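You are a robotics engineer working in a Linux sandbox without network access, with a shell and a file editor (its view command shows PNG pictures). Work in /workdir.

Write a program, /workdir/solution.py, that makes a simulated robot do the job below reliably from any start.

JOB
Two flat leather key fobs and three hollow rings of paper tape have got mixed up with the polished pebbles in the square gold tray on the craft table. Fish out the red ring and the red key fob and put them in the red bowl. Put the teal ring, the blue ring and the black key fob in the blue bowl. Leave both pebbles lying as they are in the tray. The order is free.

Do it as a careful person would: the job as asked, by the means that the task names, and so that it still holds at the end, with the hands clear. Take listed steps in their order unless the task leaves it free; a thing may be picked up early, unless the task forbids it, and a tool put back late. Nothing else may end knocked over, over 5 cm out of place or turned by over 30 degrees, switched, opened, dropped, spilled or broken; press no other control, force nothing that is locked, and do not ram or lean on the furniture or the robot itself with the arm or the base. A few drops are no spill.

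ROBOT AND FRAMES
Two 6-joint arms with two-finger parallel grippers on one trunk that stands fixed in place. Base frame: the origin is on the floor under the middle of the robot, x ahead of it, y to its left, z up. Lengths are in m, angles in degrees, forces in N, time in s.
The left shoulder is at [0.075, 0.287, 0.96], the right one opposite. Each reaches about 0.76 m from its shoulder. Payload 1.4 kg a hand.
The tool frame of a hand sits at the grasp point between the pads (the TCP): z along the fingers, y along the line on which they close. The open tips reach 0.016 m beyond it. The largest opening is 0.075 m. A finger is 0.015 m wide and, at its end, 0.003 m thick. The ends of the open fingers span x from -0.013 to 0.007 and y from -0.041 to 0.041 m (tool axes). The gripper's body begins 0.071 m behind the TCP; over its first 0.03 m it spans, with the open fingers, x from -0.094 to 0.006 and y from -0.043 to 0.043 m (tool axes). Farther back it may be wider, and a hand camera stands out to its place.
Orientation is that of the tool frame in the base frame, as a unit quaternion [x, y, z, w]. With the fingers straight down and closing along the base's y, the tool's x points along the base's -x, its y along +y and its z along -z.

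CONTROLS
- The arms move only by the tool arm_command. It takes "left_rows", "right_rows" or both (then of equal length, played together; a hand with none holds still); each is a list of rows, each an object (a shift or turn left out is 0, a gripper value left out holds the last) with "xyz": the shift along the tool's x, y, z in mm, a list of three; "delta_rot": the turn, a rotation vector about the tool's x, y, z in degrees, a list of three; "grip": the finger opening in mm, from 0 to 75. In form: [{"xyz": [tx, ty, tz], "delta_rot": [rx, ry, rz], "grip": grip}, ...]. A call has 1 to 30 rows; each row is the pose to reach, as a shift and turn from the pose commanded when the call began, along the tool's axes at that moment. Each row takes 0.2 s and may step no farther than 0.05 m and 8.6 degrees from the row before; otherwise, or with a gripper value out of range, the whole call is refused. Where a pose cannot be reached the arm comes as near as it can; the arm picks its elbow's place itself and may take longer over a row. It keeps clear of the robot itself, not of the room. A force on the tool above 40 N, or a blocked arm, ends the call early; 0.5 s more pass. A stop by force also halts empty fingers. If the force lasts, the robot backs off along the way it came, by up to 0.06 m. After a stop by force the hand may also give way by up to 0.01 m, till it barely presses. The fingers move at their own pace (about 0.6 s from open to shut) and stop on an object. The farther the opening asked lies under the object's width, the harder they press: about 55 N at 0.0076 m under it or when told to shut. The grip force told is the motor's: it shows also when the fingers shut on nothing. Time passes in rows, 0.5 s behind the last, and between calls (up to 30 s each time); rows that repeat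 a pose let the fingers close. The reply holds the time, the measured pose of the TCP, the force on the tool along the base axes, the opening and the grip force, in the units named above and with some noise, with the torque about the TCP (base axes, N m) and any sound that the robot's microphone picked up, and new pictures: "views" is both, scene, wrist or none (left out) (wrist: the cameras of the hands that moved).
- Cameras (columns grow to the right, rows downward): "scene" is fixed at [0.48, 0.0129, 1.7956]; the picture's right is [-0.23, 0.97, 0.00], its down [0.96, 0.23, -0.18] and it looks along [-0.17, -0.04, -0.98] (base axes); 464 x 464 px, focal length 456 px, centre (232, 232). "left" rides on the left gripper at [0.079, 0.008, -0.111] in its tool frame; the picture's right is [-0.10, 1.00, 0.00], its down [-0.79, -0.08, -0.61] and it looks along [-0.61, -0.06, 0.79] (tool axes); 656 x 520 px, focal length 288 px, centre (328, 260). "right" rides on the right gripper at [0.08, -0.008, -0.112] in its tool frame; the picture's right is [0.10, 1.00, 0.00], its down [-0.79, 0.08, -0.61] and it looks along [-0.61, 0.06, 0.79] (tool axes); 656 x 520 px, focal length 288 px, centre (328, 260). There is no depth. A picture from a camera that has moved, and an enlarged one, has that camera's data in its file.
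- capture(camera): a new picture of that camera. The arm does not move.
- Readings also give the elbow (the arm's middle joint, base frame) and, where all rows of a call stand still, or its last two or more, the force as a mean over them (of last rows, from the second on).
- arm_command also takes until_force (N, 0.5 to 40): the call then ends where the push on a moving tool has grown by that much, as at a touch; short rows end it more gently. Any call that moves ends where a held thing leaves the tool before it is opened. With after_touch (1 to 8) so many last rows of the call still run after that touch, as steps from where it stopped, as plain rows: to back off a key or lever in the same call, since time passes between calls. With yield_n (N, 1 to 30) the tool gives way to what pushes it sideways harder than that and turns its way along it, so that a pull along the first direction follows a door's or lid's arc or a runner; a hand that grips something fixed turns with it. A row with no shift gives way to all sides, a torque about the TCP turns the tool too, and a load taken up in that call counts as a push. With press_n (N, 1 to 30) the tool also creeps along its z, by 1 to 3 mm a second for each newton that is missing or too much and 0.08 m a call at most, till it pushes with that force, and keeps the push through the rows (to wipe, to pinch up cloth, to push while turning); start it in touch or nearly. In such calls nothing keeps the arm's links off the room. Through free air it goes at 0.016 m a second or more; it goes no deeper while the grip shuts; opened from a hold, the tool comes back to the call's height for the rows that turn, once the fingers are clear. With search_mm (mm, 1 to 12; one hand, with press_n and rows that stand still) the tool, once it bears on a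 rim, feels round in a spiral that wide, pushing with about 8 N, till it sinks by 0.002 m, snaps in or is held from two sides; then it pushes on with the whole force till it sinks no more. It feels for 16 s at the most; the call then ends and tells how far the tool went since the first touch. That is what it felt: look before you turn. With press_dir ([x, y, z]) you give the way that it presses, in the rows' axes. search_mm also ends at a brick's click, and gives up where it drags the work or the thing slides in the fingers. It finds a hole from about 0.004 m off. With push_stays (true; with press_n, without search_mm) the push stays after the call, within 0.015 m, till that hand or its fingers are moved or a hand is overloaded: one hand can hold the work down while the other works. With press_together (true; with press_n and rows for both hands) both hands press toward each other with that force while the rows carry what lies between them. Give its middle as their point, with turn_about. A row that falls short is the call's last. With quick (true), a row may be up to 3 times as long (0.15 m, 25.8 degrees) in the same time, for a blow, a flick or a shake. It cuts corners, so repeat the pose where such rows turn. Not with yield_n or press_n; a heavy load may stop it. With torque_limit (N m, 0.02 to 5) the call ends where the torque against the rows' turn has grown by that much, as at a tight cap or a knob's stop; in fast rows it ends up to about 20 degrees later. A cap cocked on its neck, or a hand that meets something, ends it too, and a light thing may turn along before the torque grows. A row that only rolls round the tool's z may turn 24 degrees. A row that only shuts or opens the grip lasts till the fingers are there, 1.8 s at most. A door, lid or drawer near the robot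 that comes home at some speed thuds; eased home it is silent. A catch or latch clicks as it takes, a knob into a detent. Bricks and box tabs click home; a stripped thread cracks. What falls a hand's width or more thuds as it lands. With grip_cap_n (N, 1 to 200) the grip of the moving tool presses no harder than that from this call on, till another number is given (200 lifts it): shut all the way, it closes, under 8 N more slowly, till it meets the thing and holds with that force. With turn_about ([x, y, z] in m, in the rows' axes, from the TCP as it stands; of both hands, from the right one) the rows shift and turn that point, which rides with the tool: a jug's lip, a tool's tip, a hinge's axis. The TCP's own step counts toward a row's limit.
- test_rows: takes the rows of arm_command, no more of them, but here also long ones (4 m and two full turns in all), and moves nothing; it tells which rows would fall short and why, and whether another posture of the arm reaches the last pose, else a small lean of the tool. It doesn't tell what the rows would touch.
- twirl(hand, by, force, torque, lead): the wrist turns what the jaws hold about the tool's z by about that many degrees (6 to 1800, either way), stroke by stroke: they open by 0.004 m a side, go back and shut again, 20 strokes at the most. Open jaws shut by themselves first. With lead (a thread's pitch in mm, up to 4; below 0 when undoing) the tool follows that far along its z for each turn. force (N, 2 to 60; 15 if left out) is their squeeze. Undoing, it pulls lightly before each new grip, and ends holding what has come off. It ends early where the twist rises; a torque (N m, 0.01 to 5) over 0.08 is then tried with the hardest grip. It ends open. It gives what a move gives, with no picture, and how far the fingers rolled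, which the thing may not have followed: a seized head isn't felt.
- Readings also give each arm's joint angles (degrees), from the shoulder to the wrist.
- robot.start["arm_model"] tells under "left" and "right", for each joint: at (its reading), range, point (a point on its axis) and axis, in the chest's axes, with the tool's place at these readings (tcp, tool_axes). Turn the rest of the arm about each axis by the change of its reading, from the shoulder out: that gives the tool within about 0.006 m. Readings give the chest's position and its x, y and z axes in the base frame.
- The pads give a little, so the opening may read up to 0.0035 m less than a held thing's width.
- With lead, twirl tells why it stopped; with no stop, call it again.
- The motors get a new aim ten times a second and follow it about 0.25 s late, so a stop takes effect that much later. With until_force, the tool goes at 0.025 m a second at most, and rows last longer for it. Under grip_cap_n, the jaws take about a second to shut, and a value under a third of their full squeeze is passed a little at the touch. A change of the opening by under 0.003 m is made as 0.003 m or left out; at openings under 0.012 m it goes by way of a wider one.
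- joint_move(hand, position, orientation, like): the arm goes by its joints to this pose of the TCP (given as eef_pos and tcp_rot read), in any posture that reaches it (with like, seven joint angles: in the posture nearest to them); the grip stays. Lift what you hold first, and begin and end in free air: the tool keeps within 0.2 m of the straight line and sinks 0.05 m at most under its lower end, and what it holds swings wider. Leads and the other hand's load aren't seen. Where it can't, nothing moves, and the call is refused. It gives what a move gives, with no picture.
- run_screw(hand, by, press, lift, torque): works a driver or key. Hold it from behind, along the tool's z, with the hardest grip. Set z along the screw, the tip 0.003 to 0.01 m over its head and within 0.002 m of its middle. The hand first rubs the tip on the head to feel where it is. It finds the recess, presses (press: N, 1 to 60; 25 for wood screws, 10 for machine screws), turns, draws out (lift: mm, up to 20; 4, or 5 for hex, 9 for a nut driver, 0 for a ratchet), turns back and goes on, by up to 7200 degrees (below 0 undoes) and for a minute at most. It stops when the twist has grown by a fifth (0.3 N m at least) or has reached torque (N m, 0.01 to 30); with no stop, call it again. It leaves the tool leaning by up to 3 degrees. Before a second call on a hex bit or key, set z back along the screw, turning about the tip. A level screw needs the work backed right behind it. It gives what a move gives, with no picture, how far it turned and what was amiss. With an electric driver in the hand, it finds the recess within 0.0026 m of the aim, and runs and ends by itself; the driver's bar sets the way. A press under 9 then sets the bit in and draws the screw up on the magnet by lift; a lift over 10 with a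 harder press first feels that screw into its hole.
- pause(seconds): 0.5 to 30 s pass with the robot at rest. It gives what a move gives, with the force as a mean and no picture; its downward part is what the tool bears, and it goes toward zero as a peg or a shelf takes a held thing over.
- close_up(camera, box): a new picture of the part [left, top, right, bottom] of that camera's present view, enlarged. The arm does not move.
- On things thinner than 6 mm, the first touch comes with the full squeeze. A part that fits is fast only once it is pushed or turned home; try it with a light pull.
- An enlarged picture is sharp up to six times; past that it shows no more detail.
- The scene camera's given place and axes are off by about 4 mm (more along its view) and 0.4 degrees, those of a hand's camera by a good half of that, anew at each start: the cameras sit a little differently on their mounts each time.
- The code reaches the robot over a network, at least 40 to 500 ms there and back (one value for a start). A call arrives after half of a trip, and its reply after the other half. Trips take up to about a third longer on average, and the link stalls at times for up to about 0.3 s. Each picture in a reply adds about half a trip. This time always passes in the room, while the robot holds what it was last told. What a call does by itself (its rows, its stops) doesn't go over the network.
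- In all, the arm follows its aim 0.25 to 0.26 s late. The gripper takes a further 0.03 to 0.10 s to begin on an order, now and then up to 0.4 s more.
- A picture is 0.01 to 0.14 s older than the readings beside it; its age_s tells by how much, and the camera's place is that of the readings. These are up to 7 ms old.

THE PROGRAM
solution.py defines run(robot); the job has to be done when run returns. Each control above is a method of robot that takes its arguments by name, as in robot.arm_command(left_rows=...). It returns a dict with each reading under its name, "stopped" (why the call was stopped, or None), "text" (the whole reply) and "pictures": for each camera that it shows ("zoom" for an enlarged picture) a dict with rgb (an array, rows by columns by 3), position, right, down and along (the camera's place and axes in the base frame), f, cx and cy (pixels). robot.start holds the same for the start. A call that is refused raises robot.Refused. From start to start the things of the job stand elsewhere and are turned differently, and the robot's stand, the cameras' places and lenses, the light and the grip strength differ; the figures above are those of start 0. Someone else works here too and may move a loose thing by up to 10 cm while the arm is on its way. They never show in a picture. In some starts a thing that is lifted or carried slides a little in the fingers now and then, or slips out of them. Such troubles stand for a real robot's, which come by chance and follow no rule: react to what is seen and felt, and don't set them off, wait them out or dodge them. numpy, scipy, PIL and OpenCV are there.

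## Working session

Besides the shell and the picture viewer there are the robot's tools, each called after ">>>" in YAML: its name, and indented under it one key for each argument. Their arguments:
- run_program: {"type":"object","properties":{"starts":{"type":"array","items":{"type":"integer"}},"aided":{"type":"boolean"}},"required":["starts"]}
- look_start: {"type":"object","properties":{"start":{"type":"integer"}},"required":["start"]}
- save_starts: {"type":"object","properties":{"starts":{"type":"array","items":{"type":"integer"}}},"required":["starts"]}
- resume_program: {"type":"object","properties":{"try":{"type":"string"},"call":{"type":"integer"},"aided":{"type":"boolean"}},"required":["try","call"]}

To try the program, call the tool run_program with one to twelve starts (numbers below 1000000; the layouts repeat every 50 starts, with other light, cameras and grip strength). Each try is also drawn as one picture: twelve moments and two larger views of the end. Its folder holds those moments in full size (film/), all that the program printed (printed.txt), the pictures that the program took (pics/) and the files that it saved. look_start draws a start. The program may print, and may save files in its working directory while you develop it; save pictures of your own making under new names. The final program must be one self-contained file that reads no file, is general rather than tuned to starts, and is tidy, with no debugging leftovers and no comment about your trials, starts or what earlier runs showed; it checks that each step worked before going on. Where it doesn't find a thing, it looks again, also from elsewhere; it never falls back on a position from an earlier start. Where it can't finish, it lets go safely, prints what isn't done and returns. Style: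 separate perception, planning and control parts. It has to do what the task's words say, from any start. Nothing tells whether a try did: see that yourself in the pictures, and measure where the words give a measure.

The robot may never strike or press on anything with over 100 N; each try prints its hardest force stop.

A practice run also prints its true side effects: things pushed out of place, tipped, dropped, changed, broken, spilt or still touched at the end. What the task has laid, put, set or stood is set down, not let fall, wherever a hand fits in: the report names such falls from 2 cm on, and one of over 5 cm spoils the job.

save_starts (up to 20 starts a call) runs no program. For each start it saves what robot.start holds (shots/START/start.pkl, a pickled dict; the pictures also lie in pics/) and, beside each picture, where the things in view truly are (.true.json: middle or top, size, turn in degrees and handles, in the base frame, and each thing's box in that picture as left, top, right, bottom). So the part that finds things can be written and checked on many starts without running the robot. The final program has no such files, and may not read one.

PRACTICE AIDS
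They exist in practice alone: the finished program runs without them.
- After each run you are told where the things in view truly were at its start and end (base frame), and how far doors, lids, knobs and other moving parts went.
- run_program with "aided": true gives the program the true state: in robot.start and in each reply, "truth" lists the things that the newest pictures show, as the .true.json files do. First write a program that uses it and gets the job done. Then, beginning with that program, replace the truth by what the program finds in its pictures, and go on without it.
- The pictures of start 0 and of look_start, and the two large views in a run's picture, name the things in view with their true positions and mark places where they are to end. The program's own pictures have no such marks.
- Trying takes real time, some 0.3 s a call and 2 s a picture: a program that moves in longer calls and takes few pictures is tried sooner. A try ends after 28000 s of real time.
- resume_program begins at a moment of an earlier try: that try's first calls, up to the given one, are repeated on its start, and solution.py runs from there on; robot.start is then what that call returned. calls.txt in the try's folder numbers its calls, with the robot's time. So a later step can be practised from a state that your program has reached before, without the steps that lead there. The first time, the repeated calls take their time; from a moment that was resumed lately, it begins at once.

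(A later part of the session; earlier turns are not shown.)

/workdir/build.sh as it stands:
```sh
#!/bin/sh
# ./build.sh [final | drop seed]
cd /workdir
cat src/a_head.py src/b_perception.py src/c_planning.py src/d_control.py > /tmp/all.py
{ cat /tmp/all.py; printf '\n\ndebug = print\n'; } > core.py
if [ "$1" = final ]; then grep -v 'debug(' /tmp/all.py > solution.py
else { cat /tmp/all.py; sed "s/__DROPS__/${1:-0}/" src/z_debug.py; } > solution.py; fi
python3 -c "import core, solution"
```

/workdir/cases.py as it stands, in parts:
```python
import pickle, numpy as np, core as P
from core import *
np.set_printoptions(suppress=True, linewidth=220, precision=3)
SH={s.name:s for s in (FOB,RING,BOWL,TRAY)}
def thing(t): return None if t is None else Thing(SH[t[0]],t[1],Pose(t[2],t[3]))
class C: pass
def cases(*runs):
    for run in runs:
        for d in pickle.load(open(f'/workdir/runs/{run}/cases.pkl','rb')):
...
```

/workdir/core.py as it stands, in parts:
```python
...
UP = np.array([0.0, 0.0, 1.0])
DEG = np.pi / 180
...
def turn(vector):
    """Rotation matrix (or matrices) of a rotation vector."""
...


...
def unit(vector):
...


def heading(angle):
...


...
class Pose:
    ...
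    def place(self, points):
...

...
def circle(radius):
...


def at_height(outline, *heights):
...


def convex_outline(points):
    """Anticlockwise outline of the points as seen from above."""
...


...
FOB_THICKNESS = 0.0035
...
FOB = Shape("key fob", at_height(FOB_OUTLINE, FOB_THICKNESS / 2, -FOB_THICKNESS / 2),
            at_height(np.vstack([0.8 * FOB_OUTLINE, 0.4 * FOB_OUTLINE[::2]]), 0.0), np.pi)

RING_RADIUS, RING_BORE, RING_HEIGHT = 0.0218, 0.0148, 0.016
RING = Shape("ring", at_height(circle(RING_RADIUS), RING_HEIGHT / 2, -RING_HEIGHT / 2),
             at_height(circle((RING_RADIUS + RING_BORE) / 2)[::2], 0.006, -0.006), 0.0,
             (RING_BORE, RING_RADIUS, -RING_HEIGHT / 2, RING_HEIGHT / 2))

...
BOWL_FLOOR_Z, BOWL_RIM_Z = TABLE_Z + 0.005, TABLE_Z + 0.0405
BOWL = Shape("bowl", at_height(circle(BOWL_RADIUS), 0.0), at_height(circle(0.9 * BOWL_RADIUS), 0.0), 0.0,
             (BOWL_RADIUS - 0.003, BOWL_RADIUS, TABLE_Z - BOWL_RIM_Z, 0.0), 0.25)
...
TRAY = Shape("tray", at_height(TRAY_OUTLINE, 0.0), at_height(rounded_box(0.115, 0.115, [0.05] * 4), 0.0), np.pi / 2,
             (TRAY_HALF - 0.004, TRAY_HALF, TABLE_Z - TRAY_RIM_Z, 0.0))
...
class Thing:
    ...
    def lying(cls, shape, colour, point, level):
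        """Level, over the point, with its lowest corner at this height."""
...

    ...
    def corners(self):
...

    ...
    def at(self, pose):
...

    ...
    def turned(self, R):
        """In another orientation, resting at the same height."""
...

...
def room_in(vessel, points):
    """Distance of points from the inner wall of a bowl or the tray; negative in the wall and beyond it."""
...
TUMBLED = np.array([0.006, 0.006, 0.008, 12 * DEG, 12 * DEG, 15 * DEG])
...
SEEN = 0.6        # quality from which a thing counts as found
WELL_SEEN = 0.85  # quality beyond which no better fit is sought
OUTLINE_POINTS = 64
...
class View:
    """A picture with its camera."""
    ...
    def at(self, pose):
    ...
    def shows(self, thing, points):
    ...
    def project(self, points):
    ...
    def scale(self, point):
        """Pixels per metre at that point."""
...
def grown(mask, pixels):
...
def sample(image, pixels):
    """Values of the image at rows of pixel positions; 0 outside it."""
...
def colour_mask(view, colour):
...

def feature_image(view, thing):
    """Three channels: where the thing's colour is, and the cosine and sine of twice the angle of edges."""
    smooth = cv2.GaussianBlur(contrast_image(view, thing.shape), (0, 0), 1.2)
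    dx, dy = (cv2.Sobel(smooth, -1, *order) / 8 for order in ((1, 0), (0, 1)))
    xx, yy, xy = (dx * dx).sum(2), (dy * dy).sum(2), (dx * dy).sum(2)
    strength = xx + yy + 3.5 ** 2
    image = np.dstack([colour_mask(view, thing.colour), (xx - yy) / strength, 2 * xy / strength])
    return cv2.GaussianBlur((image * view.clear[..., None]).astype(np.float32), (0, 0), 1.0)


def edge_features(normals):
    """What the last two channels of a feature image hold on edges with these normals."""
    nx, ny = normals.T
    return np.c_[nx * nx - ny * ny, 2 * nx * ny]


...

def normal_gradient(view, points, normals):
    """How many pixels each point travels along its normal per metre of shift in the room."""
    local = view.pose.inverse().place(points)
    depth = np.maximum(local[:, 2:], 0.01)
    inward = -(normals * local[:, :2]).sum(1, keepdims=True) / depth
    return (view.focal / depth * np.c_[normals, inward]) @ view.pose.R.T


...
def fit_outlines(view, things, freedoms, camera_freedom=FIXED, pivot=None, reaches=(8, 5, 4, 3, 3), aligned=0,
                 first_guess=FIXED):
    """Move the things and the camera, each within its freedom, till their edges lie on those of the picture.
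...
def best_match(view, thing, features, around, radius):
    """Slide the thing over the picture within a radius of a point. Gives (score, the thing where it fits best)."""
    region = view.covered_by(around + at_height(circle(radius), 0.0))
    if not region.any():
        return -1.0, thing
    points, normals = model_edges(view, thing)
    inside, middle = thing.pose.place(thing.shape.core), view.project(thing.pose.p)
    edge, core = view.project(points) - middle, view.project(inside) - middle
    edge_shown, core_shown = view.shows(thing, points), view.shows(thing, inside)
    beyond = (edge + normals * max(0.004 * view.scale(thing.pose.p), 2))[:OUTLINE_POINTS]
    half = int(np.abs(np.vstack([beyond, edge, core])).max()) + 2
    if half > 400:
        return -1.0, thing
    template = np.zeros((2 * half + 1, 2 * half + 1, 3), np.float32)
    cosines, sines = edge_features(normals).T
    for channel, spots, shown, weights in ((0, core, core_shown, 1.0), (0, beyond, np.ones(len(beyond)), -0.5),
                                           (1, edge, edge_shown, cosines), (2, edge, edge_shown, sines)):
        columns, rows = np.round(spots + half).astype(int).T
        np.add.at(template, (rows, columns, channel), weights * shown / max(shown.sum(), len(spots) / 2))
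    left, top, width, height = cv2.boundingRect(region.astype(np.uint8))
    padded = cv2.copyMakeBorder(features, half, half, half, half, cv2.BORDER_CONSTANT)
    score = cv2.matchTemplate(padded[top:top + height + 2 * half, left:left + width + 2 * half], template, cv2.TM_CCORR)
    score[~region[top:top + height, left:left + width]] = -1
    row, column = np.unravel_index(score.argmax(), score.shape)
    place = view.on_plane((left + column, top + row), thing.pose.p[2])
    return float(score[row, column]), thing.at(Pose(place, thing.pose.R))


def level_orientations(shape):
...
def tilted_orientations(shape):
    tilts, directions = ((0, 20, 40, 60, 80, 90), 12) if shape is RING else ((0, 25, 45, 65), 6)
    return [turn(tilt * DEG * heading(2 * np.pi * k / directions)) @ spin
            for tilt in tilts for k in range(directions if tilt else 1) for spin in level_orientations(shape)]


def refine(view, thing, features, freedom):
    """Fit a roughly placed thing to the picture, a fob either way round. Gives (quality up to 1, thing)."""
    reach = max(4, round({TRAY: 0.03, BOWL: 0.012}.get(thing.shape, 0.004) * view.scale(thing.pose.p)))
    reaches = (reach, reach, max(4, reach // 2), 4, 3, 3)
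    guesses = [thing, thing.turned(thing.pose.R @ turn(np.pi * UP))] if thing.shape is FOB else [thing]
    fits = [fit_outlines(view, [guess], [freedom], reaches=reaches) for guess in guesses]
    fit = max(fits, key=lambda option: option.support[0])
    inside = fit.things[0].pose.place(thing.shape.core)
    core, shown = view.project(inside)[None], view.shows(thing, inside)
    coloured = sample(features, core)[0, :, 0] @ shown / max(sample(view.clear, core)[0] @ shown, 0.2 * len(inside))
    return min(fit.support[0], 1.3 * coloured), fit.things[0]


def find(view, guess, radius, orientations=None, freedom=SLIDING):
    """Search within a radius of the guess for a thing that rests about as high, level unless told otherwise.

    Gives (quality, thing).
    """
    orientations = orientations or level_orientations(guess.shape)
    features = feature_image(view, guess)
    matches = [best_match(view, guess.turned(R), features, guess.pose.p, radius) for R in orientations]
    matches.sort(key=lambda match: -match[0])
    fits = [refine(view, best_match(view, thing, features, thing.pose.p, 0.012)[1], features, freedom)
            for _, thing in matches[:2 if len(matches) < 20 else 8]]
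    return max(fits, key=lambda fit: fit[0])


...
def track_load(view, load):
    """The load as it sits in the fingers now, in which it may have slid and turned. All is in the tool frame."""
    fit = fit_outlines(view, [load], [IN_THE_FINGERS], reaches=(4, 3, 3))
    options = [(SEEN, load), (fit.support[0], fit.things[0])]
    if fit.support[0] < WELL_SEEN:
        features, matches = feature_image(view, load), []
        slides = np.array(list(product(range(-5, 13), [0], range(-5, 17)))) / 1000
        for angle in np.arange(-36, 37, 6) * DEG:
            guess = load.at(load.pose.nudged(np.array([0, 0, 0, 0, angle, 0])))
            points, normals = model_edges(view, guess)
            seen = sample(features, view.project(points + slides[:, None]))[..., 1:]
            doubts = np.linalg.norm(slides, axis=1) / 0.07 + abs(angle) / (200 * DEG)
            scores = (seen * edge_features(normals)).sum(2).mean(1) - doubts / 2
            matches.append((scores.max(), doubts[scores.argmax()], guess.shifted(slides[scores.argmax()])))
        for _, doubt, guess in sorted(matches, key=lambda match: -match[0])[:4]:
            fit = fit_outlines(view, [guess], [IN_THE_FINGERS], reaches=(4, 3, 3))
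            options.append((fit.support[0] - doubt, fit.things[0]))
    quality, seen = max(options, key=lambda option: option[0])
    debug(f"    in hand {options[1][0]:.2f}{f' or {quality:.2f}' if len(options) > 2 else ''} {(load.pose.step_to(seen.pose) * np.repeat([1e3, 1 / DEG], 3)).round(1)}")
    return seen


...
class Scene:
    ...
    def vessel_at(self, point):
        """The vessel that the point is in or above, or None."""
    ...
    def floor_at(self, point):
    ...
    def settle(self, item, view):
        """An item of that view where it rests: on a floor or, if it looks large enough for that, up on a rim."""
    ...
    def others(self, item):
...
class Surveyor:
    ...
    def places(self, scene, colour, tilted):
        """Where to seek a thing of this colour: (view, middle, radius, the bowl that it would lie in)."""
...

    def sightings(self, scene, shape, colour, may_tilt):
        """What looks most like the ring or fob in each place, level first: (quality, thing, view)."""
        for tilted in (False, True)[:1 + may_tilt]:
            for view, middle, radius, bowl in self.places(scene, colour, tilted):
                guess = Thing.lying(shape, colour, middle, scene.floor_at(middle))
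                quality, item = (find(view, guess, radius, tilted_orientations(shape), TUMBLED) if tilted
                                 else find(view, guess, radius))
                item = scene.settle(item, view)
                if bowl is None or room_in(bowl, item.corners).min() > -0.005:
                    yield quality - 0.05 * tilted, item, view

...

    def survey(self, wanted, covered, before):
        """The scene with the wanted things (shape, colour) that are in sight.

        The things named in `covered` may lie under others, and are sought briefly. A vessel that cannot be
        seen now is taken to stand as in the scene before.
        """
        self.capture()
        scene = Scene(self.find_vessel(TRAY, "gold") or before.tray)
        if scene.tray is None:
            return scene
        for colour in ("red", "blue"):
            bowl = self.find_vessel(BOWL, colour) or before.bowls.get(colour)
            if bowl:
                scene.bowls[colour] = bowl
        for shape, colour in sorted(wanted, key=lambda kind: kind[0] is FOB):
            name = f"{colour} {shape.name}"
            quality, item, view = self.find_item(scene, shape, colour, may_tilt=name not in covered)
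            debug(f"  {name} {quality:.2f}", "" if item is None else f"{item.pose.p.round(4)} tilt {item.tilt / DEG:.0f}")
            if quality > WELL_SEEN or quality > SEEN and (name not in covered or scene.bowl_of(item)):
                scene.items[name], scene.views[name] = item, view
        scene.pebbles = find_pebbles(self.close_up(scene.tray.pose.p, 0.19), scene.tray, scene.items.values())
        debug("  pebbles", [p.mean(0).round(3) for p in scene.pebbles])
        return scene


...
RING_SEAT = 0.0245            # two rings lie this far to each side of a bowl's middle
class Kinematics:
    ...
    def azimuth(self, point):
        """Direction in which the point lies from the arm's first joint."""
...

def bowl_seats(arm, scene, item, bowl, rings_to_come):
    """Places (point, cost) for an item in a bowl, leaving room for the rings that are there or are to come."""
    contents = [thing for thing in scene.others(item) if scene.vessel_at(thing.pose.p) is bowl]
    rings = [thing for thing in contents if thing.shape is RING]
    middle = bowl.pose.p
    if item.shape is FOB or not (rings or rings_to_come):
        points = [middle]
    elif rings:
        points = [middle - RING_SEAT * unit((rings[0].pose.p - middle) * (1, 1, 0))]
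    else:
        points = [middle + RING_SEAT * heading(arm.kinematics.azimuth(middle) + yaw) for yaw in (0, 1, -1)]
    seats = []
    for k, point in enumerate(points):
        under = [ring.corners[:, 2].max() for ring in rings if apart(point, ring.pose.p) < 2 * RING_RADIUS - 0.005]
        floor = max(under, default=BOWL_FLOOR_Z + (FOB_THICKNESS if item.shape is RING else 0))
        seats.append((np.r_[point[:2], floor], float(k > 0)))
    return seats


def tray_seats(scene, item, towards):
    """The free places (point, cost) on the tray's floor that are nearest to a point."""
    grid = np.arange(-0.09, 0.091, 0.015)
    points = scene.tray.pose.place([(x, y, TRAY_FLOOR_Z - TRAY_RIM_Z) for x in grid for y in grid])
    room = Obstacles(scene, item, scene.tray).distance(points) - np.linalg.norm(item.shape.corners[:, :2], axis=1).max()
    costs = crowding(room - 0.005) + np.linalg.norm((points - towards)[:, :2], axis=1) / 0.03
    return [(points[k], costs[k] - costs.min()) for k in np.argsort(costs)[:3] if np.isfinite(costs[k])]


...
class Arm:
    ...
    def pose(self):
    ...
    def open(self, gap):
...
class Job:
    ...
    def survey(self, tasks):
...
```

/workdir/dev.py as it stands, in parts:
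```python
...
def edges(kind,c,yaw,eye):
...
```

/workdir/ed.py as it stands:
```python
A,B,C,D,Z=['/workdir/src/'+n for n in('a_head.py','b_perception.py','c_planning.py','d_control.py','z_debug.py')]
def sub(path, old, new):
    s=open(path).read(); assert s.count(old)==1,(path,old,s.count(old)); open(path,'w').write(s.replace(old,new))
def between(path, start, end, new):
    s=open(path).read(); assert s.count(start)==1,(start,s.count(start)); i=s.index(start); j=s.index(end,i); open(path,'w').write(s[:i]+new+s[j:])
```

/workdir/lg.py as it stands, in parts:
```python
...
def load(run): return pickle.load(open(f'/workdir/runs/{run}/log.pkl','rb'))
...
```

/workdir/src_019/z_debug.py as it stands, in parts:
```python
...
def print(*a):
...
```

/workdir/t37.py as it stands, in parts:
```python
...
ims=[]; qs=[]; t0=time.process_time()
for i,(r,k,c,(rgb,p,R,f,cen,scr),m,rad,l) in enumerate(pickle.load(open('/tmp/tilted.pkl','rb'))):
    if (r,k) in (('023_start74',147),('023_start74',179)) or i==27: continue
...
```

View /workdir/view/a.png

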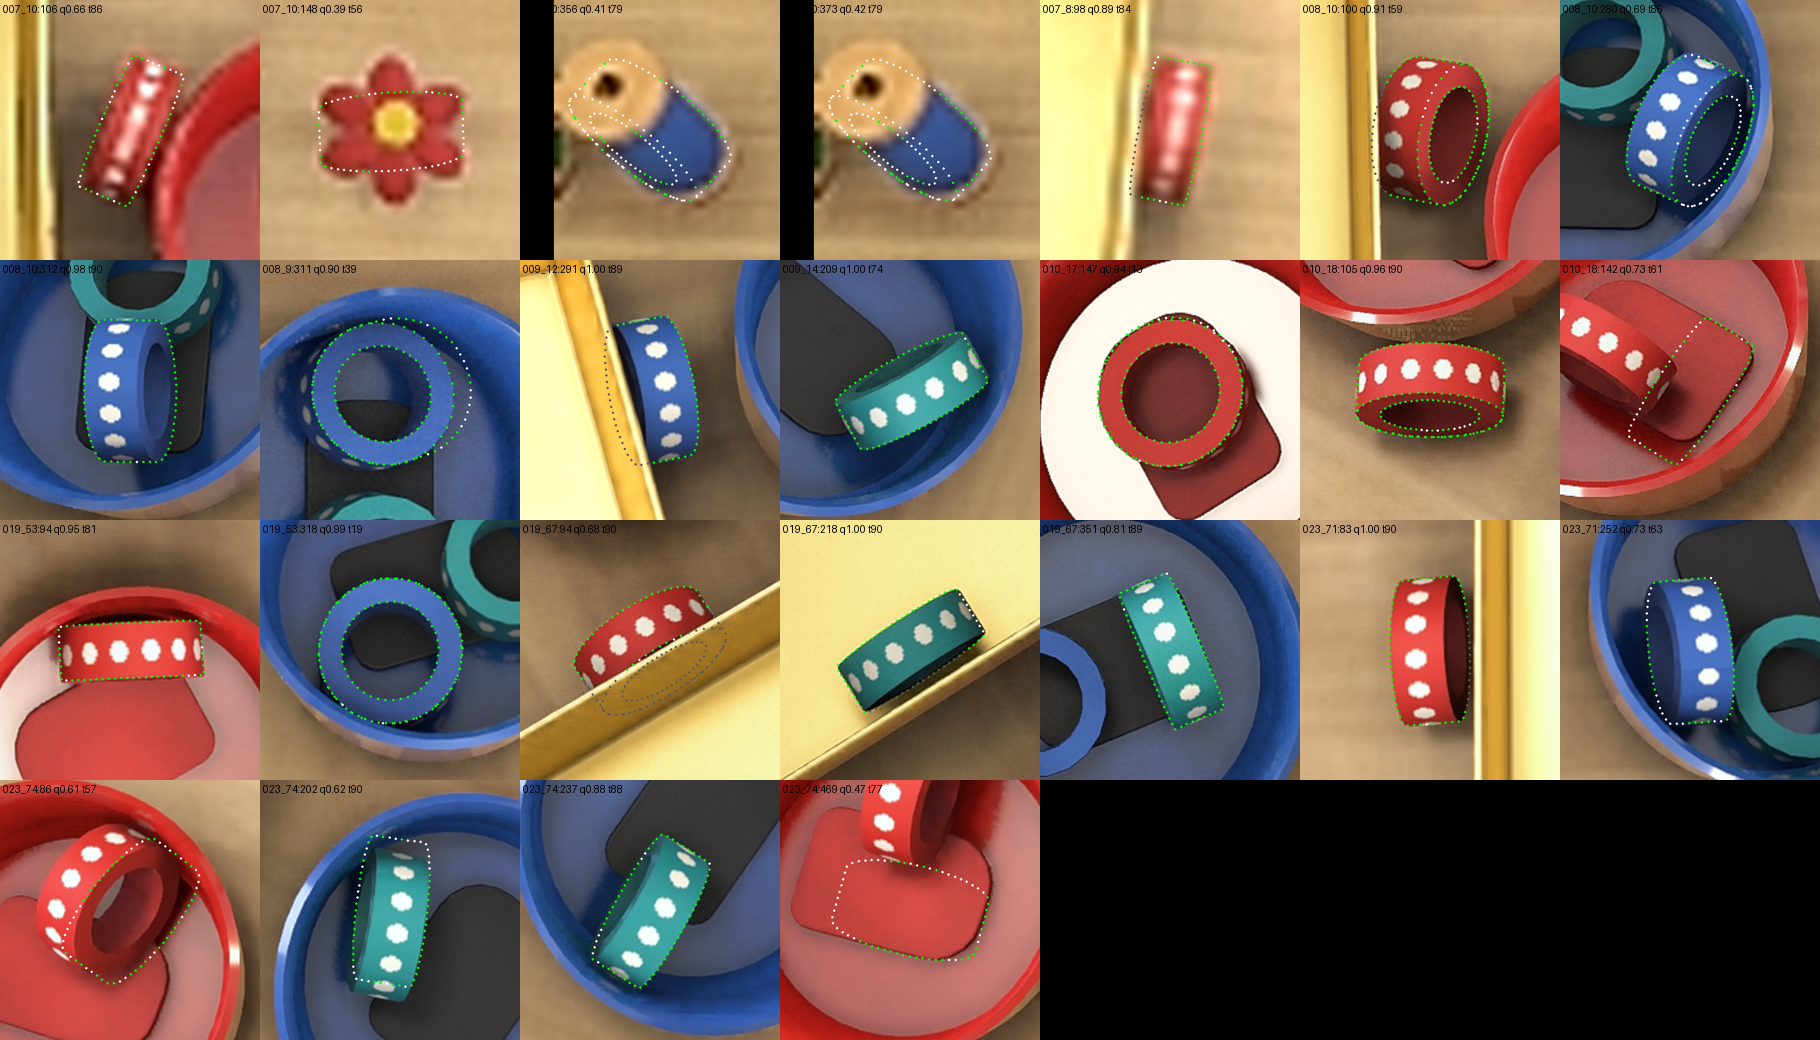

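```bash
cd /workdir && rm -rf src_023 && cp -r src src_023 && python3 - <<'EOF'
from ed import *
sub(B,'''def feature_image(view, thing):
    """Three channels: where the thing's colour is, and the cosine and sine of twice the angle of edges."""
''','''def dots_image(view, thing):
    """Near 1 along a row of white dots, such as the tape has round a ring's outer wall."""
    size = DOT_SIZE * view.scale(thing.pose.p)
    width = 2 * int(0.6 * size) + 1
    dots = cv2.morphologyEx(view.rgb.min(2), cv2.MORPH_TOPHAT, np.ones((width, width), np.uint8)) > 60
    return np.minimum(2.5 * cv2.GaussianBlur(dots.astype(np.float32), (0, 0), 0.4 * size), 1)


def feature_image(view, thing):
    """Four channels: the thing's colour, the cosine and sine of twice the angle of edges, and white dots."""
''')
sub(B,'''    image = np.dstack([colour_mask(view, thing.colour), (xx - yy) / strength, 2 * xy / strength])
''','''    image = np.dstack([colour_mask(view, thing.colour), (xx - yy) / strength, 2 * xy / strength,
                       dots_image(view, thing) if thing.shape is RING else 0 * xy])
''')
sub(B,'"""What the last two channels of a feature image hold','"""What the middle two channels of a feature image hold')
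sub(B,"view.project(points + slides[:, None]))[..., 1:]","view.project(points + slides[:, None]))[..., 1:3]")
sub(A,'''RING_RADIUS, RING_BORE, RING_HEIGHT = 0.0218, 0.0148, 0.016
''','''RING_RADIUS, RING_BORE, RING_HEIGHT = 0.0218, 0.0148, 0.016
RING_WAIST = at_height(circle(RING_RADIUS), 0.0)
DOT_SIZE = 0.006
''')
between(B,'''    template = np.zeros((2 * half + 1''','''    left, top, width, height = cv2.boundingRect''','''    template = np.zeros((2 * half + 1, 2 * half + 1, 4), np.float32)
    cosines, sines = edge_features(normals).T
    parts = [(0, core, core_shown, 1.0), (0, beyond, np.ones(len(beyond)), -0.5),
             (1, edge, edge_shown, cosines), (2, edge, edge_shown, sines)]
    if thing.shape is RING:
        waist = thing.pose.place(RING_WAIST)
        facing = unit(waist - thing.pose.p) @ unit(view.pose.p - thing.pose.p)
        parts.append((3, view.project(waist) - middle, view.shows(thing, waist) & (facing > 0.4), facing))
    for channel, spots, shown, weights in parts:
        columns, rows = np.round(spots + half).astype(int).T
        np.add.at(template, (rows, columns, channel), weights * shown / max(shown.sum(), len(spots) / 2))
''')
sub(B,'''    tilts, directions = ((0, 20, 40, 60, 80, 90), 12) if shape is RING else ((0, 25, 45, 65), 6)
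    return [turn(tilt * DEG * heading(2 * np.pi * k / directions)) @ spin
            for tilt in tilts for k in range(directions if tilt else 1) for spin in level_orientations(shape)]
''','''    """Orientations from level to steep; `tilts` holds for each tilt the step between its directions."""
    tilts = {0: 360, 20: 30, 40: 30, 60: 15, 75: 15, 88: 15} if shape is RING else {0: 360, 25: 60, 45: 60, 65: 60}
    return [turn(tilt * DEG * heading(direction * DEG)) @ spin for tilt, step in tilts.items()
            for direction in range(0, 360, step) for spin in level_orientations(shape)]
''')
EOF
./build.sh 0 && python3 t37.py view/a.png
```

```text
[0.67 0.39 0.45 0.44 0.87 0.91 0.7  1.   0.9  1.   0.97 0.94 0.96 0.83 0.95 0.99 0.66 1.   0.95 1.   0.8  0.64 0.91 0.92 0.62] mean 0.819 cpu 1.72
```

View /workdir/view/a.png

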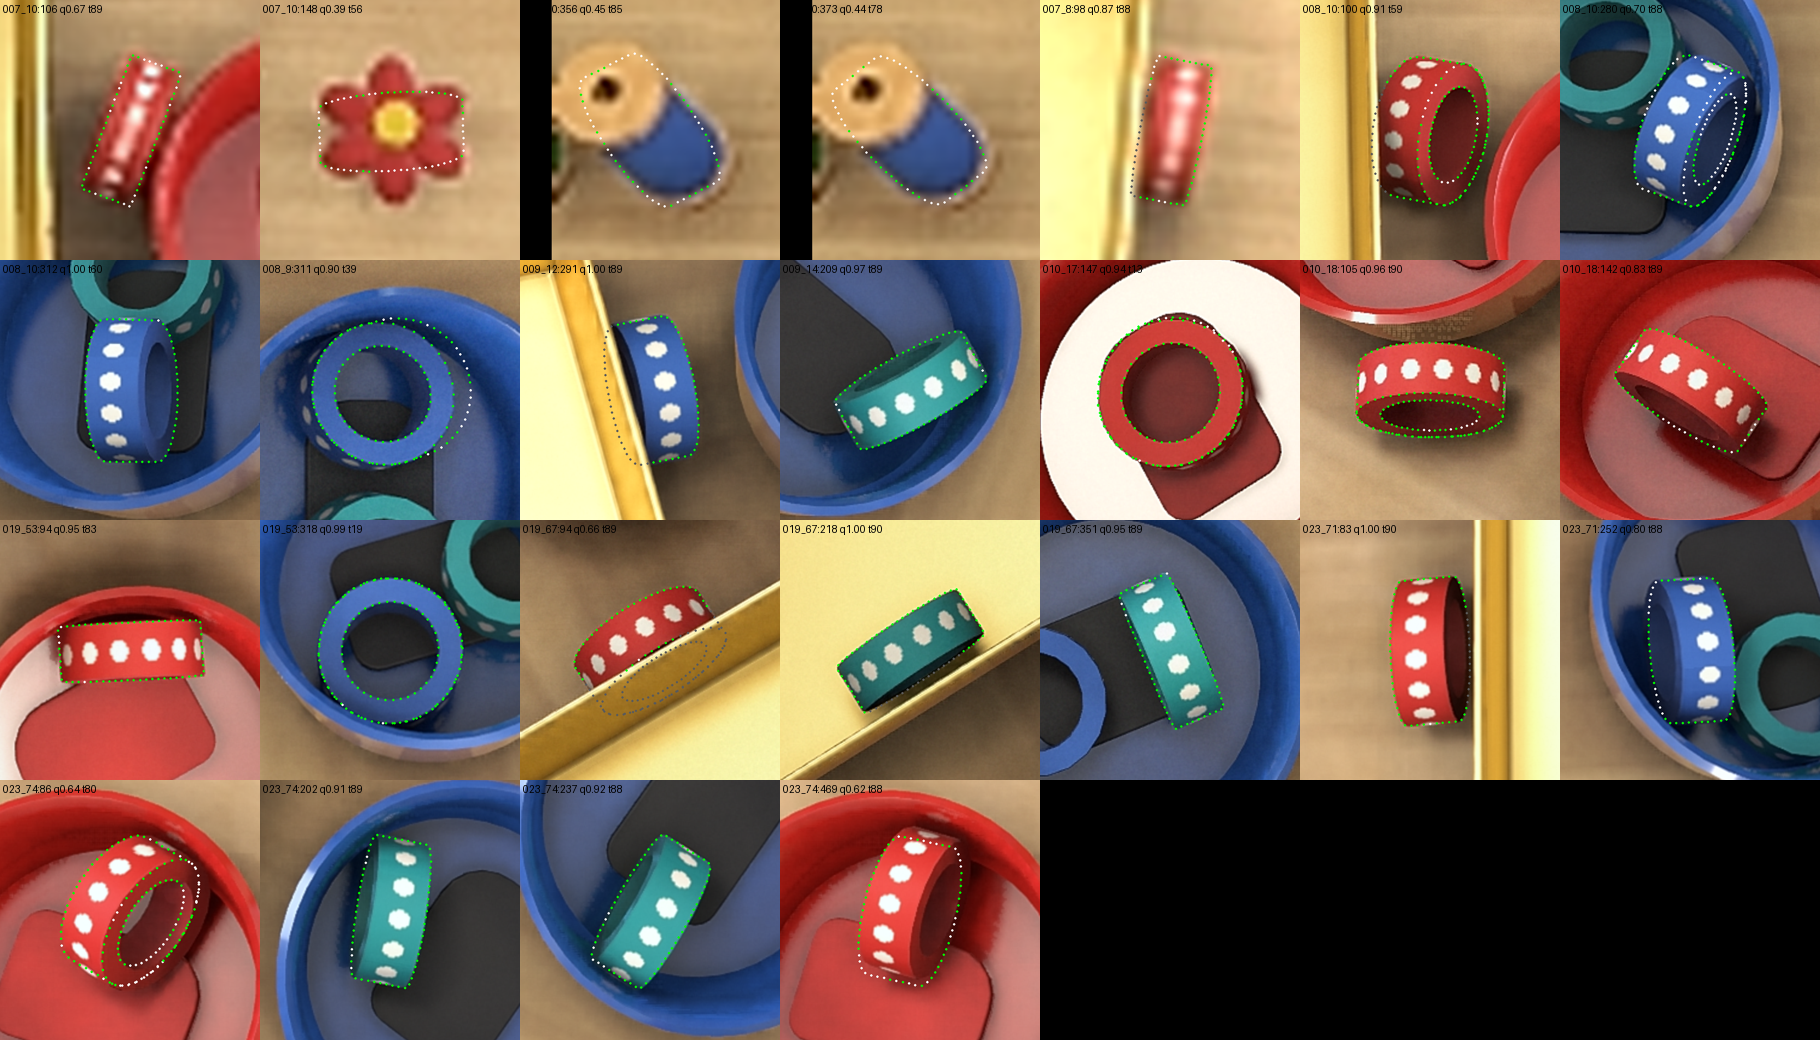

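```bash
cd /workdir && cat > t38.py <<'EOF'
from cases import *; from viz import *; import sys, time
P.debug=lambda *a:None
def dots(view,thing):
    size = DOT_SIZE * view.scale(thing.pose.p); width = 2 * int(0.6 * size) + 1
    return cv2.morphologyEx(view.rgb.min(2), cv2.MORPH_TOPHAT, np.ones((width, width), np.uint8)) > 60
def quality(view,fit,features):
    thing=fit.things[0]; inside = thing.pose.place(thing.shape.core)
    core, shown = view.project(inside)[None], view.shows(thing, inside)
    coloured = sample(features, core)[0, :, 0] @ shown / max(sample(view.clear, core)[0] @ shown, 0.2 * len(inside))
    return min(fit.support[0], 1.3 * coloured)
res={}
for i,(r,k,c,(rgb,p,R,f,cen,scr),m,rad,l) in enumerate(pickle.load(open('/tmp/tilted.pkl','rb'))):
    if i==27: continue
    view=View(rgb.astype(np.float32),Pose(p,R),f,cen,np.ones(rgb.shape[:2],np.float32),tuple(Thing(TRAY,'gold',Pose(*s)) for s in scr))
    guess=Thing.lying(RING,c,m,l); F=feature_image(view,guess)
    ms=sorted([best_match(view,guess.turned(R),F,guess.pose.p,rad) for R in tilted_orientations(RING)],key=lambda m:-m[0])[:8]
    ms=[best_match(view,t,F,t.pose.p,0.012)[1] for s,t in ms]
    masked=replace(view,clear=view.clear*~grown(dots(view,guess),1))
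    row=[]
    for name,v,re in (('plain',view,(11,11,5,4,3,3)),('narrow',view,(6,4,4,3,3)),('mask',masked,(11,11,5,4,3,3)),('masknarrow',masked,(6,4,4,3,3)),('mask4',masked,(4,4,4,3,3,3))):
        fits=[fit_outlines(v,[t],[TUMBLED],reaches=re) for t in ms]
        b=max(fits,key=lambda f:quality(v,f,F)); q=quality(v,b,F)
        res.setdefault(name,[]).append(q); row.append(f'{q:.2f}/{b.support[0]:.2f}/{b.things[0].tilt/DEG:.0f}')
    print(r,k,*row,sep='  ')
print({k:np.mean(v).round(3) for k,v in res.items()})
EOF
python3 t38.py
```

```text
007_start10  106  0.67/0.67/89  0.70/0.70/89  0.70/0.70/74  0.70/0.70/87  0.73/0.73/89
007_start10  148  0.39/0.39/56  0.34/0.34/77  0.40/0.40/77  0.36/0.36/58  0.35/0.35/87
007_start10  356  0.45/0.45/85  0.36/0.36/62  0.46/0.46/80  0.38/0.38/90  0.39/0.39/75
007_start10  373  0.44/0.44/78  0.33/0.33/89  0.49/0.49/72  0.47/0.47/74  0.40/0.40/90
007_start8  98  0.87/0.87/88  0.84/0.84/88  0.89/0.89/88  0.86/0.86/88  0.91/0.91/88
008_start10  100  0.91/0.91/59  0.90/0.90/59  0.91/0.91/59  0.90/0.90/59  0.90/0.90/59
008_start10  280  0.70/0.70/88  0.70/0.70/86  0.81/0.81/90  0.76/0.76/86  0.79/0.79/90
008_start10  312  1.00/1.00/60  0.98/0.98/90  1.00/1.00/90  1.00/1.00/90  1.00/1.00/90
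008_start9  311  0.90/0.90/39  0.91/0.91/8  0.91/0.91/8  0.92/0.92/8  0.94/0.94/8
009_start12  291  1.00/1.00/89  1.00/1.00/89  1.00/1.00/89  1.00/1.00/90  1.00/1.00/89
009_start14  209  0.97/0.97/89  0.98/0.98/75  1.00/1.00/76  1.00/1.00/74  0.98/0.98/76
010_start17  147  0.94/0.94/13  0.92/0.92/11  0.93/0.93/14  0.94/0.94/10  0.96/0.96/11
010_start18  105  0.96/0.96/90  0.96/0.96/90  0.96/0.96/90  0.94/0.94/90  0.94/0.94/90
010_start18  142  0.83/0.83/89  0.80/0.80/89  0.83/0.83/89  0.85/0.85/89  0.85/0.85/89
019_start53  94  0.95/0.95/83  0.89/0.89/79  0.96/0.96/79  0.82/0.82/79  0.93/0.93/79
019_start53  318  0.99/0.99/19  1.00/1.00/17  1.00/1.00/17  0.99/0.99/17  0.99/0.99/19
019_start67  94  0.66/0.66/89  0.66/0.66/90  0.61/0.61/89  0.59/0.59/89  0.59/0.59/89
019_start67  218  1.00/1.00/90  1.00/1.00/90  1.00/1.00/89  1.00/1.00/89  1.00/1.00/90
019_start67  351  0.95/0.95/89  0.97/0.97/89  0.97/0.97/89  0.95/0.95/89  0.90/0.90/87
023_start71  83  1.00/1.00/90  1.00/1.00/90  1.00/1.00/90  1.00/1.00/90  1.00/1.00/90
023_start71  252  0.80/0.80/88  0.78/0.78/87  0.77/0.77/87  0.77/0.77/87  0.73/0.73/87
023_start74  86  0.64/0.64/80  0.86/0.86/74  0.57/0.57/70  0.89/0.89/75  0.86/0.86/75
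023_start74  147  0.66/0.66/80  0.89/0.89/74  0.59/0.59/71  0.88/0.88/75  0.88/0.88/75
023_start74  179  0.65/0.65/80  0.88/0.88/74  0.57/0.57/71  0.88/0.88/75  0.88/0.88/75
023_start74  202  0.91/0.91/89  0.88/0.88/89  0.91/0.91/89  0.91/0.91/89  0.90/0.90/89
023_start74  237  0.92/0.92/88  0.91/0.91/89  0.88/0.88/88  0.89/0.89/90  0.90/0.90/90
023_start74  469  0.62/0.62/88  0.58/0.58/87  0.70/0.70/86  0.66/0.66/86  0.61/0.61/87
{'plain': np.float64(0.807), 'narrow': np.float64(0.816), 'mask': np.float64(0.809), 'masknarrow': np.float64(0.827), 'mask4': np.float64(0.826)}
```

```bash
cd /workdir && python3 - <<'EOF'
from ed import *
sub(B,'''def normal_gradient(view, points, normals):''','''def dots_in_view(view, thing):
    """Pixels along a ring's row of dots, and weights for how squarely they face the camera, which add up to 1 at most."""
    waist = thing.pose.place(RING_WAIST)
    facing = unit(waist - thing.pose.p) @ unit(view.pose.p - thing.pose.p)
    shown = view.shows(thing, waist) & (facing > 0.4) & (thing.shape is RING)
    return view.project(waist), shown * facing * np.pi / len(waist)


def normal_gradient(view, points, normals):''')
between(B,'''    edge_shown, core_shown = view.shows(thing, points)''','''    left, top, width, height = cv2.boundingRect''','''    beyond = (edge + normals * max(0.004 * view.scale(thing.pose.p), 2))[:OUTLINE_POINTS]
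    dots, dot_weights = dots_in_view(view, thing)
    half = int(np.abs(np.vstack([beyond, edge, core, dots - middle])).max()) + 2
    if half > 400:
        return -1.0, thing
    edge_weights, core_weights = (shown / max(shown.sum(), len(shown) / 2)
                                  for shown in (view.shows(thing, points), view.shows(thing, inside)))
    cosines, sines = edge_weights * edge_features(normals).T
    template = np.zeros((2 * half + 1, 2 * half + 1, 4), np.float32)
    for channel, spots, weights in ((0, core, core_weights), (0, beyond, -0.5 / len(beyond)), (1, edge, cosines),
                                    (2, edge, sines), (3, dots - middle, 0.65 * dot_weights)):
        columns, rows = np.round(spots + half).astype(int).T
        np.add.at(template, (rows, columns, channel), weights)
''')
between(B,'''def refine(view, thing, features, freedom):''','''def find(view, guess, radius''','''def refine(view, thing, features, freedom):
    """Fit a roughly placed thing to the picture, a fob either way round. Gives (quality up to about 1, thing)."""
    widest = max(4, round({TRAY: 0.03, BOWL: 0.012}.get(thing.shape, 0.004) * view.scale(thing.pose.p)))
    reaches = (widest, max(4, widest // 2)) if thing.tilt > 30 * DEG else (widest,)
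    guesses = [thing, thing.turned(thing.pose.R @ turn(np.pi * UP))] if thing.shape is FOB else [thing]
    fits = [fit_outlines(view, [guess], [freedom], reaches=(reach, reach, max(4, reach // 2), 4, 3, 3))
            for guess, reach in product(guesses, reaches)]
    fit = max(fits, key=lambda option: option.support[0])
    inside = fit.things[0].pose.place(thing.shape.core)
    core, shown = view.project(inside)[None], view.shows(thing, inside)
    coloured = sample(features, core)[0, :, 0] @ shown / max(sample(view.clear, core)[0] @ shown, 0.2 * len(inside))
    dots, dot_weights = dots_in_view(view, fit.things[0])
    dotted = (sample(features, dots[None])[0, :, 3] - 0.5 * sample(view.clear, dots[None])[0]) @ dot_weights
    return min(fit.support[0], 1.3 * coloured) + 0.25 * dotted, fit.things[0]


''')
sub(B,"may_tilt=name not in covered)","may_tilt=shape is RING or name not in covered)")
EOF
./build.sh 0 && python3 t37.py view/a.png
```

```text
[0.81 0.28 0.34 0.33 1.   0.95 0.8  1.08 0.9  1.09 1.04 0.94 1.04 0.91 1.07 0.99 0.75 1.08 1.05 1.09 0.88 0.94 1.   1.01 0.71] mean 0.883 cpu 1.91
```

View /workdir/view/a.png

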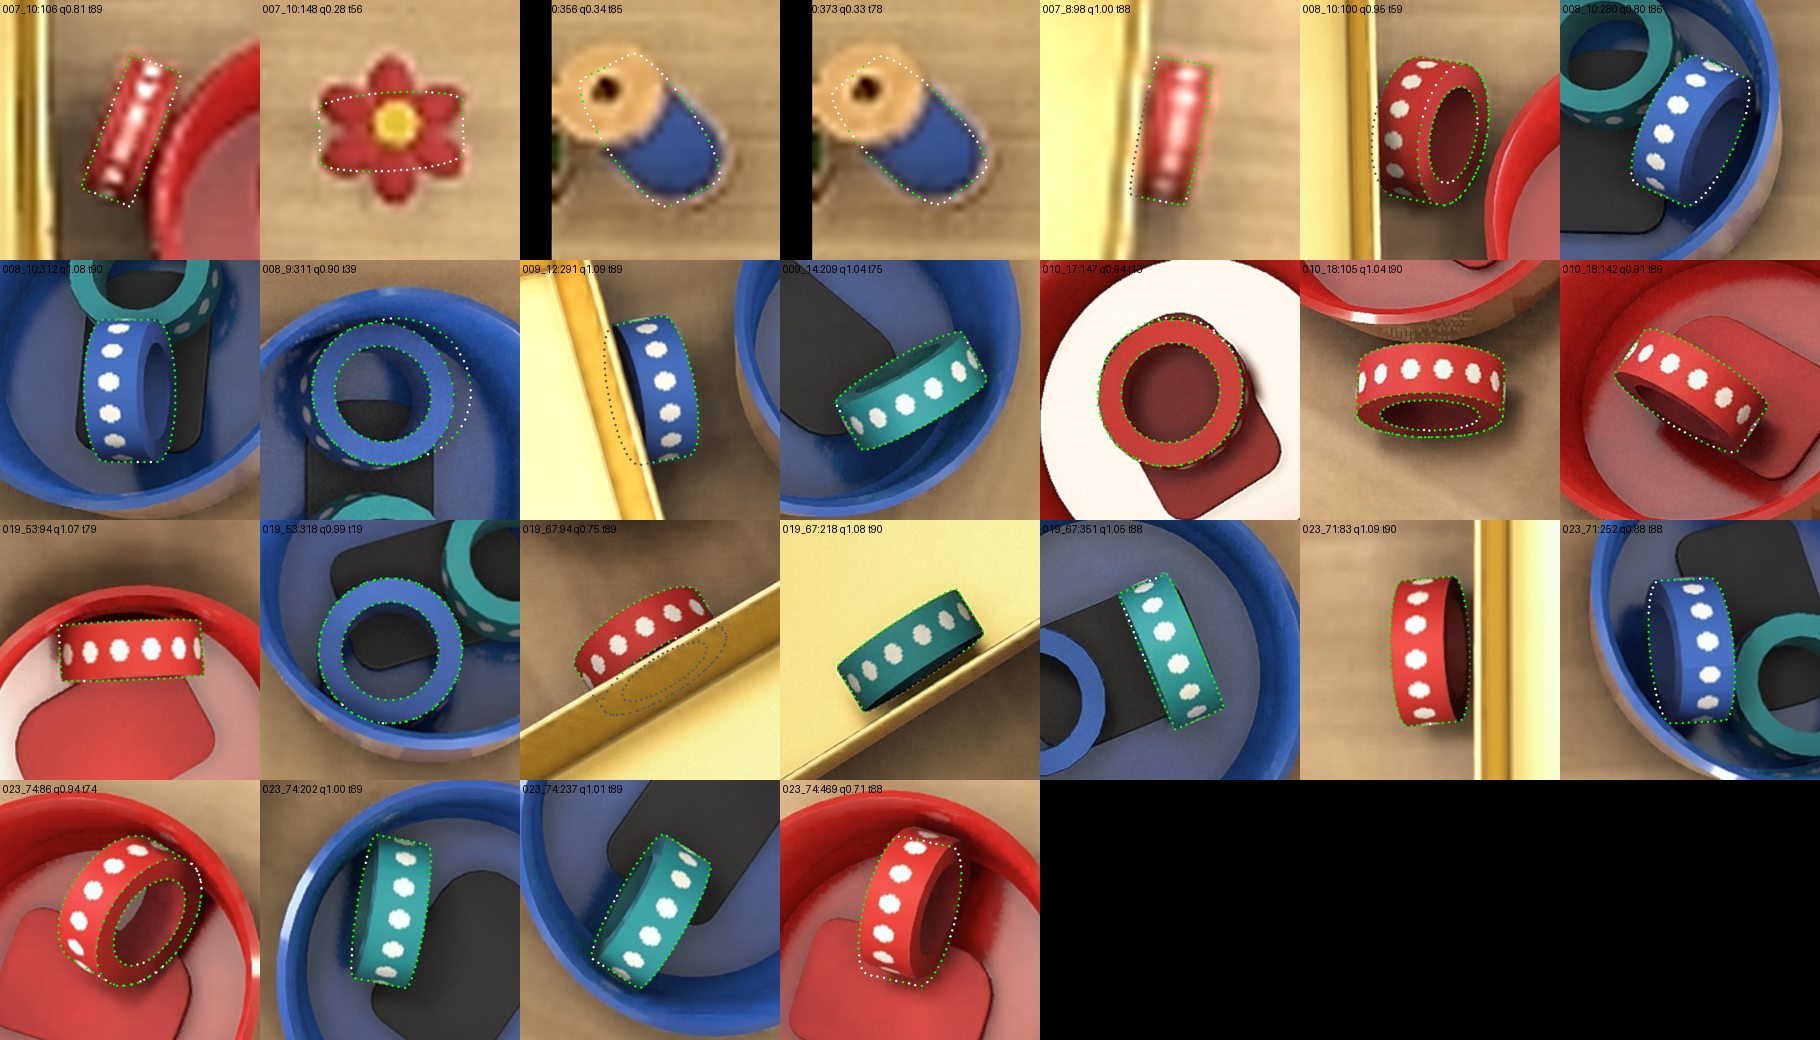

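```bash
cd /workdir && python3 - <<'EOF'
from ed import *
between(B,'''    def sightings(self, scene, shape, colour, may_tilt):''','''    def survey(self, wanted''','''    def sightings(self, scene, shape, colour, tilted):
        """What looks most like the ring or fob in each place: (quality, thing, view)."""
        for view, middle, radius, bowl in self.places(scene, colour, tilted):
            guess = Thing.lying(shape, colour, middle, scene.floor_at(middle))
            quality, item = (find(view, guess, radius, tilted_orientations(shape), TUMBLED) if tilted
                             else find(view, guess, radius))
            item = scene.settle(item, view)
            if bowl is None or room_in(bowl, item.corners).min() > -0.005:
                yield quality - 0.05 * tilted, item, view

    def find_item(self, scene, shape, colour, covered):
        """The first good sighting, level or else tilted, or the best one; its quality is 0 if there is none."""
        best = (0.0, None, None)
        for tilted in (False, True):
            for sighting in self.sightings(scene, shape, colour, tilted):
                best = max(best, sighting, key=lambda option: option[0])
                if best[0] > WELL_SEEN:
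                    return best
            if covered and (shape is FOB or best[0] > SEEN):
                break
        return best

''')
sub(B,"self.find_item(scene, shape, colour, may_tilt=shape is RING or name not in covered)","self.find_item(scene, shape, colour, name in covered)")
between(C,'''def bowl_seats(''','''def tray_seats(''','''def distance_from(thing, point):
    """Level distance of a point from the thing's outline; negative inside."""
    return -cv2.pointPolygonTest(convex_outline(thing.corners).astype(np.float32), point[:2].tolist(), True)


def bowl_seats(arm, scene, item, bowl, rings_to_come):
    """Places (point, cost) for an item in a bowl, leaving room for the rings that are there or are to come."""
    rings = [thing for thing in scene.others(item) if thing.shape is RING and scene.vessel_at(thing.pose.p) is bowl]
    middle = bowl.pose.p
    if item.shape is FOB or not (rings or rings_to_come):
        points = [middle]
    elif rings:
        around = [middle + RING_SEAT * heading(yaw * DEG) for yaw in range(0, 360, 5)]
        points = [max(around, key=lambda point: min(distance_from(ring, point) for ring in rings))]
    else:
        points = [middle + RING_SEAT * heading(arm.kinematics.azimuth(middle) + yaw) for yaw in (0, 1, -1)]
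    seats = []
    for k, point in enumerate(points):
        under = [ring.corners[:, 2].max() for ring in rings
                 if ring.tilt < 45 * DEG and distance_from(ring, point) < RING_RADIUS - 0.005]
        floor = max(under, default=BOWL_FLOOR_Z + (FOB_THICKNESS if item.shape is RING else 0))
        seats.append((np.r_[point[:2], floor], float(k > 0)))
    return seats


''')
EOF
./build.sh 0; head -30 replay.py; cat t28.py | head -30; cat t22.py | head -20
```

```text
# replays a logged run with the code that made it, and collects the hand-camera cases
import sys, pickle, importlib.util, numpy as np
from lg import load
def module(path):
    spec=importlib.util.spec_from_file_location('m',path); m=importlib.util.module_from_spec(spec); sys.modules['m']=m; spec.loader.exec_module(m); return m
class Done(BaseException): pass
class Fake:
    Refused=KeyError
    def __init__(s,L): s.L=L; s.start=L[0][2]; s.k=0
    def __getattr__(s,name):
        def call(**kw):
            s.k+=1
            if s.k>=len(s.L) or s.L[s.k][0]!=name: raise Done()
            return s.L[s.k][2]
        return call
def plain(t): return None if t is None else (t.shape.name,t.colour,t.pose.p,t.pose.R)
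def collect(run):
    import os; os.makedirs('/tmp/replay',exist_ok=True); os.chdir('/tmp/replay')
    P=module(f'/workdir/runs/{run}/solution.py'); L=load(run); F=Fake(L); cases=[]
    look=P.Arm.look; init=P.Job.__init__; jobs=[]
    def keep(s,r): jobs.append(s); init(s,r)
    P.Job.__init__=keep
    def hook(arm):
        before=arm.load
        v=look(arm)
        sc=jobs[0].scene
        cases.append(dict(run=run,k=F.k,side=arm.side,gap=arm.gap,read=(arm.read.p,arm.read.R),tool=(arm.pose.p,arm.pose.R),pose=(v.pose.p,v.pose.R),focal=v.focal,centre=v.centre,
            clear=v.clear.astype(np.uint8),rgb=v.rgb.astype(np.uint8),bare=arm.camera_view().clear.astype(np.uint8),load_before=plain(before),load=plain(arm.load),bowls=[plain(b) for b in sc.bowls.values()],items=[plain(b) for b in sc.items.values()],tray=plain(sc.tray),first=not arm.sightings,pebbles=sc.pebbles))
        return v
    P.Arm.look=hook
# all logged surveys again: compare with what was found then
from cases import *; import svy, sys, os, re, time
lines=[]
P.debug=lambda *a:lines.append(' '.join(map(str,a)))
W=[(FOB,'red'),(RING,'red'),(FOB,'black'),(RING,'teal'),(RING,'blue')]
for run in sys.argv[1:]:
    S=svy.surveys(run)
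    for s in (S[0],S[-1]):
        lines.clear(); t=time.process_time(); sc=Surveyor(svy.Cam(s)).survey(W,[] if s is S[0] else [f'{c} {h.name}' for h,c in W],Scene())
        print(run,s[0],' '.join(re.sub(r' \[.*?\]| tilt 0|key fob|first ','',l).replace('  ',' ') for l in lines[:-1]),'peb',len(sc.pebbles),f'{time.process_time()-t:.1f}s',flush=True)
# colour margins and detection in start pictures
from cases import *; import svy, sys, json, os
P.debug=lambda *a:None
K=[(RING,'red'),(BOWL,'red'),(RING,'teal'),(BOWL,'blue'),(RING,'blue'),(FOB,'black'),(FOB,'red')]
for n in sys.argv[1:]:
    s=pickle.load(open(f'shots/{n}/start.pkl','rb')); T=json.load(open(f'shots/{n}/pics/000_scene.true.json'))['things']
    cam=svy.Cam((0,s,[],s)); sv=Surveyor(cam)
    tr=[t for t in T if 'tray' in t['name']]
    if not tr or len(T)<7 or [t['name'][:3] for t in T[:7]]!=['pap','cat','pap','cat','pap','lea','lea']: print(n,'partly hidden',[t['name'][:3] for t in T[:7]]); continue
    tray=sv.find_vessel(TRAY,'gold'); mid=np.array(tr[0]['centre'])
    v=sv.close_up(mid,0.19); out=[]
    for (sh,c),t in zip(K,T):
        if sh is BOWL: continue
        q,it=find(v,Thing.lying(sh,c,mid,.804),0.17); it=v.rest_on(it,.804)
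        r,g,b=np.median(sample(v.rgb,v.project(it.pose.place(sh.core))[None])[0],0)+1
        m={'red':min(r/g,r/b)/1.9,'blue':min(b/g/1.2,b/r/1.3),'teal':min(g/r/1.3,b/r/1.15,1.2*g/b),'black':min(.55*np.quantile(v.rgb[...,0],.75)/max(r,g,b),(1.5*min(r,g,b)+8)/max(r,g,b))}[c]
        out.append(f"{c[:3]} q{q:.2f} m{m:.2f} d{1e3*apart(it.pose.p,np.array(t['centre'])):.0f}")
    print(n,'tray',None if tray is None else round(1e3*apart(tray.pose.p,mid)),' | '.join(out),'mount',[round(float(Arm(cam,sd).mount[0]),2) for sd in('left','right')],flush=True)
```

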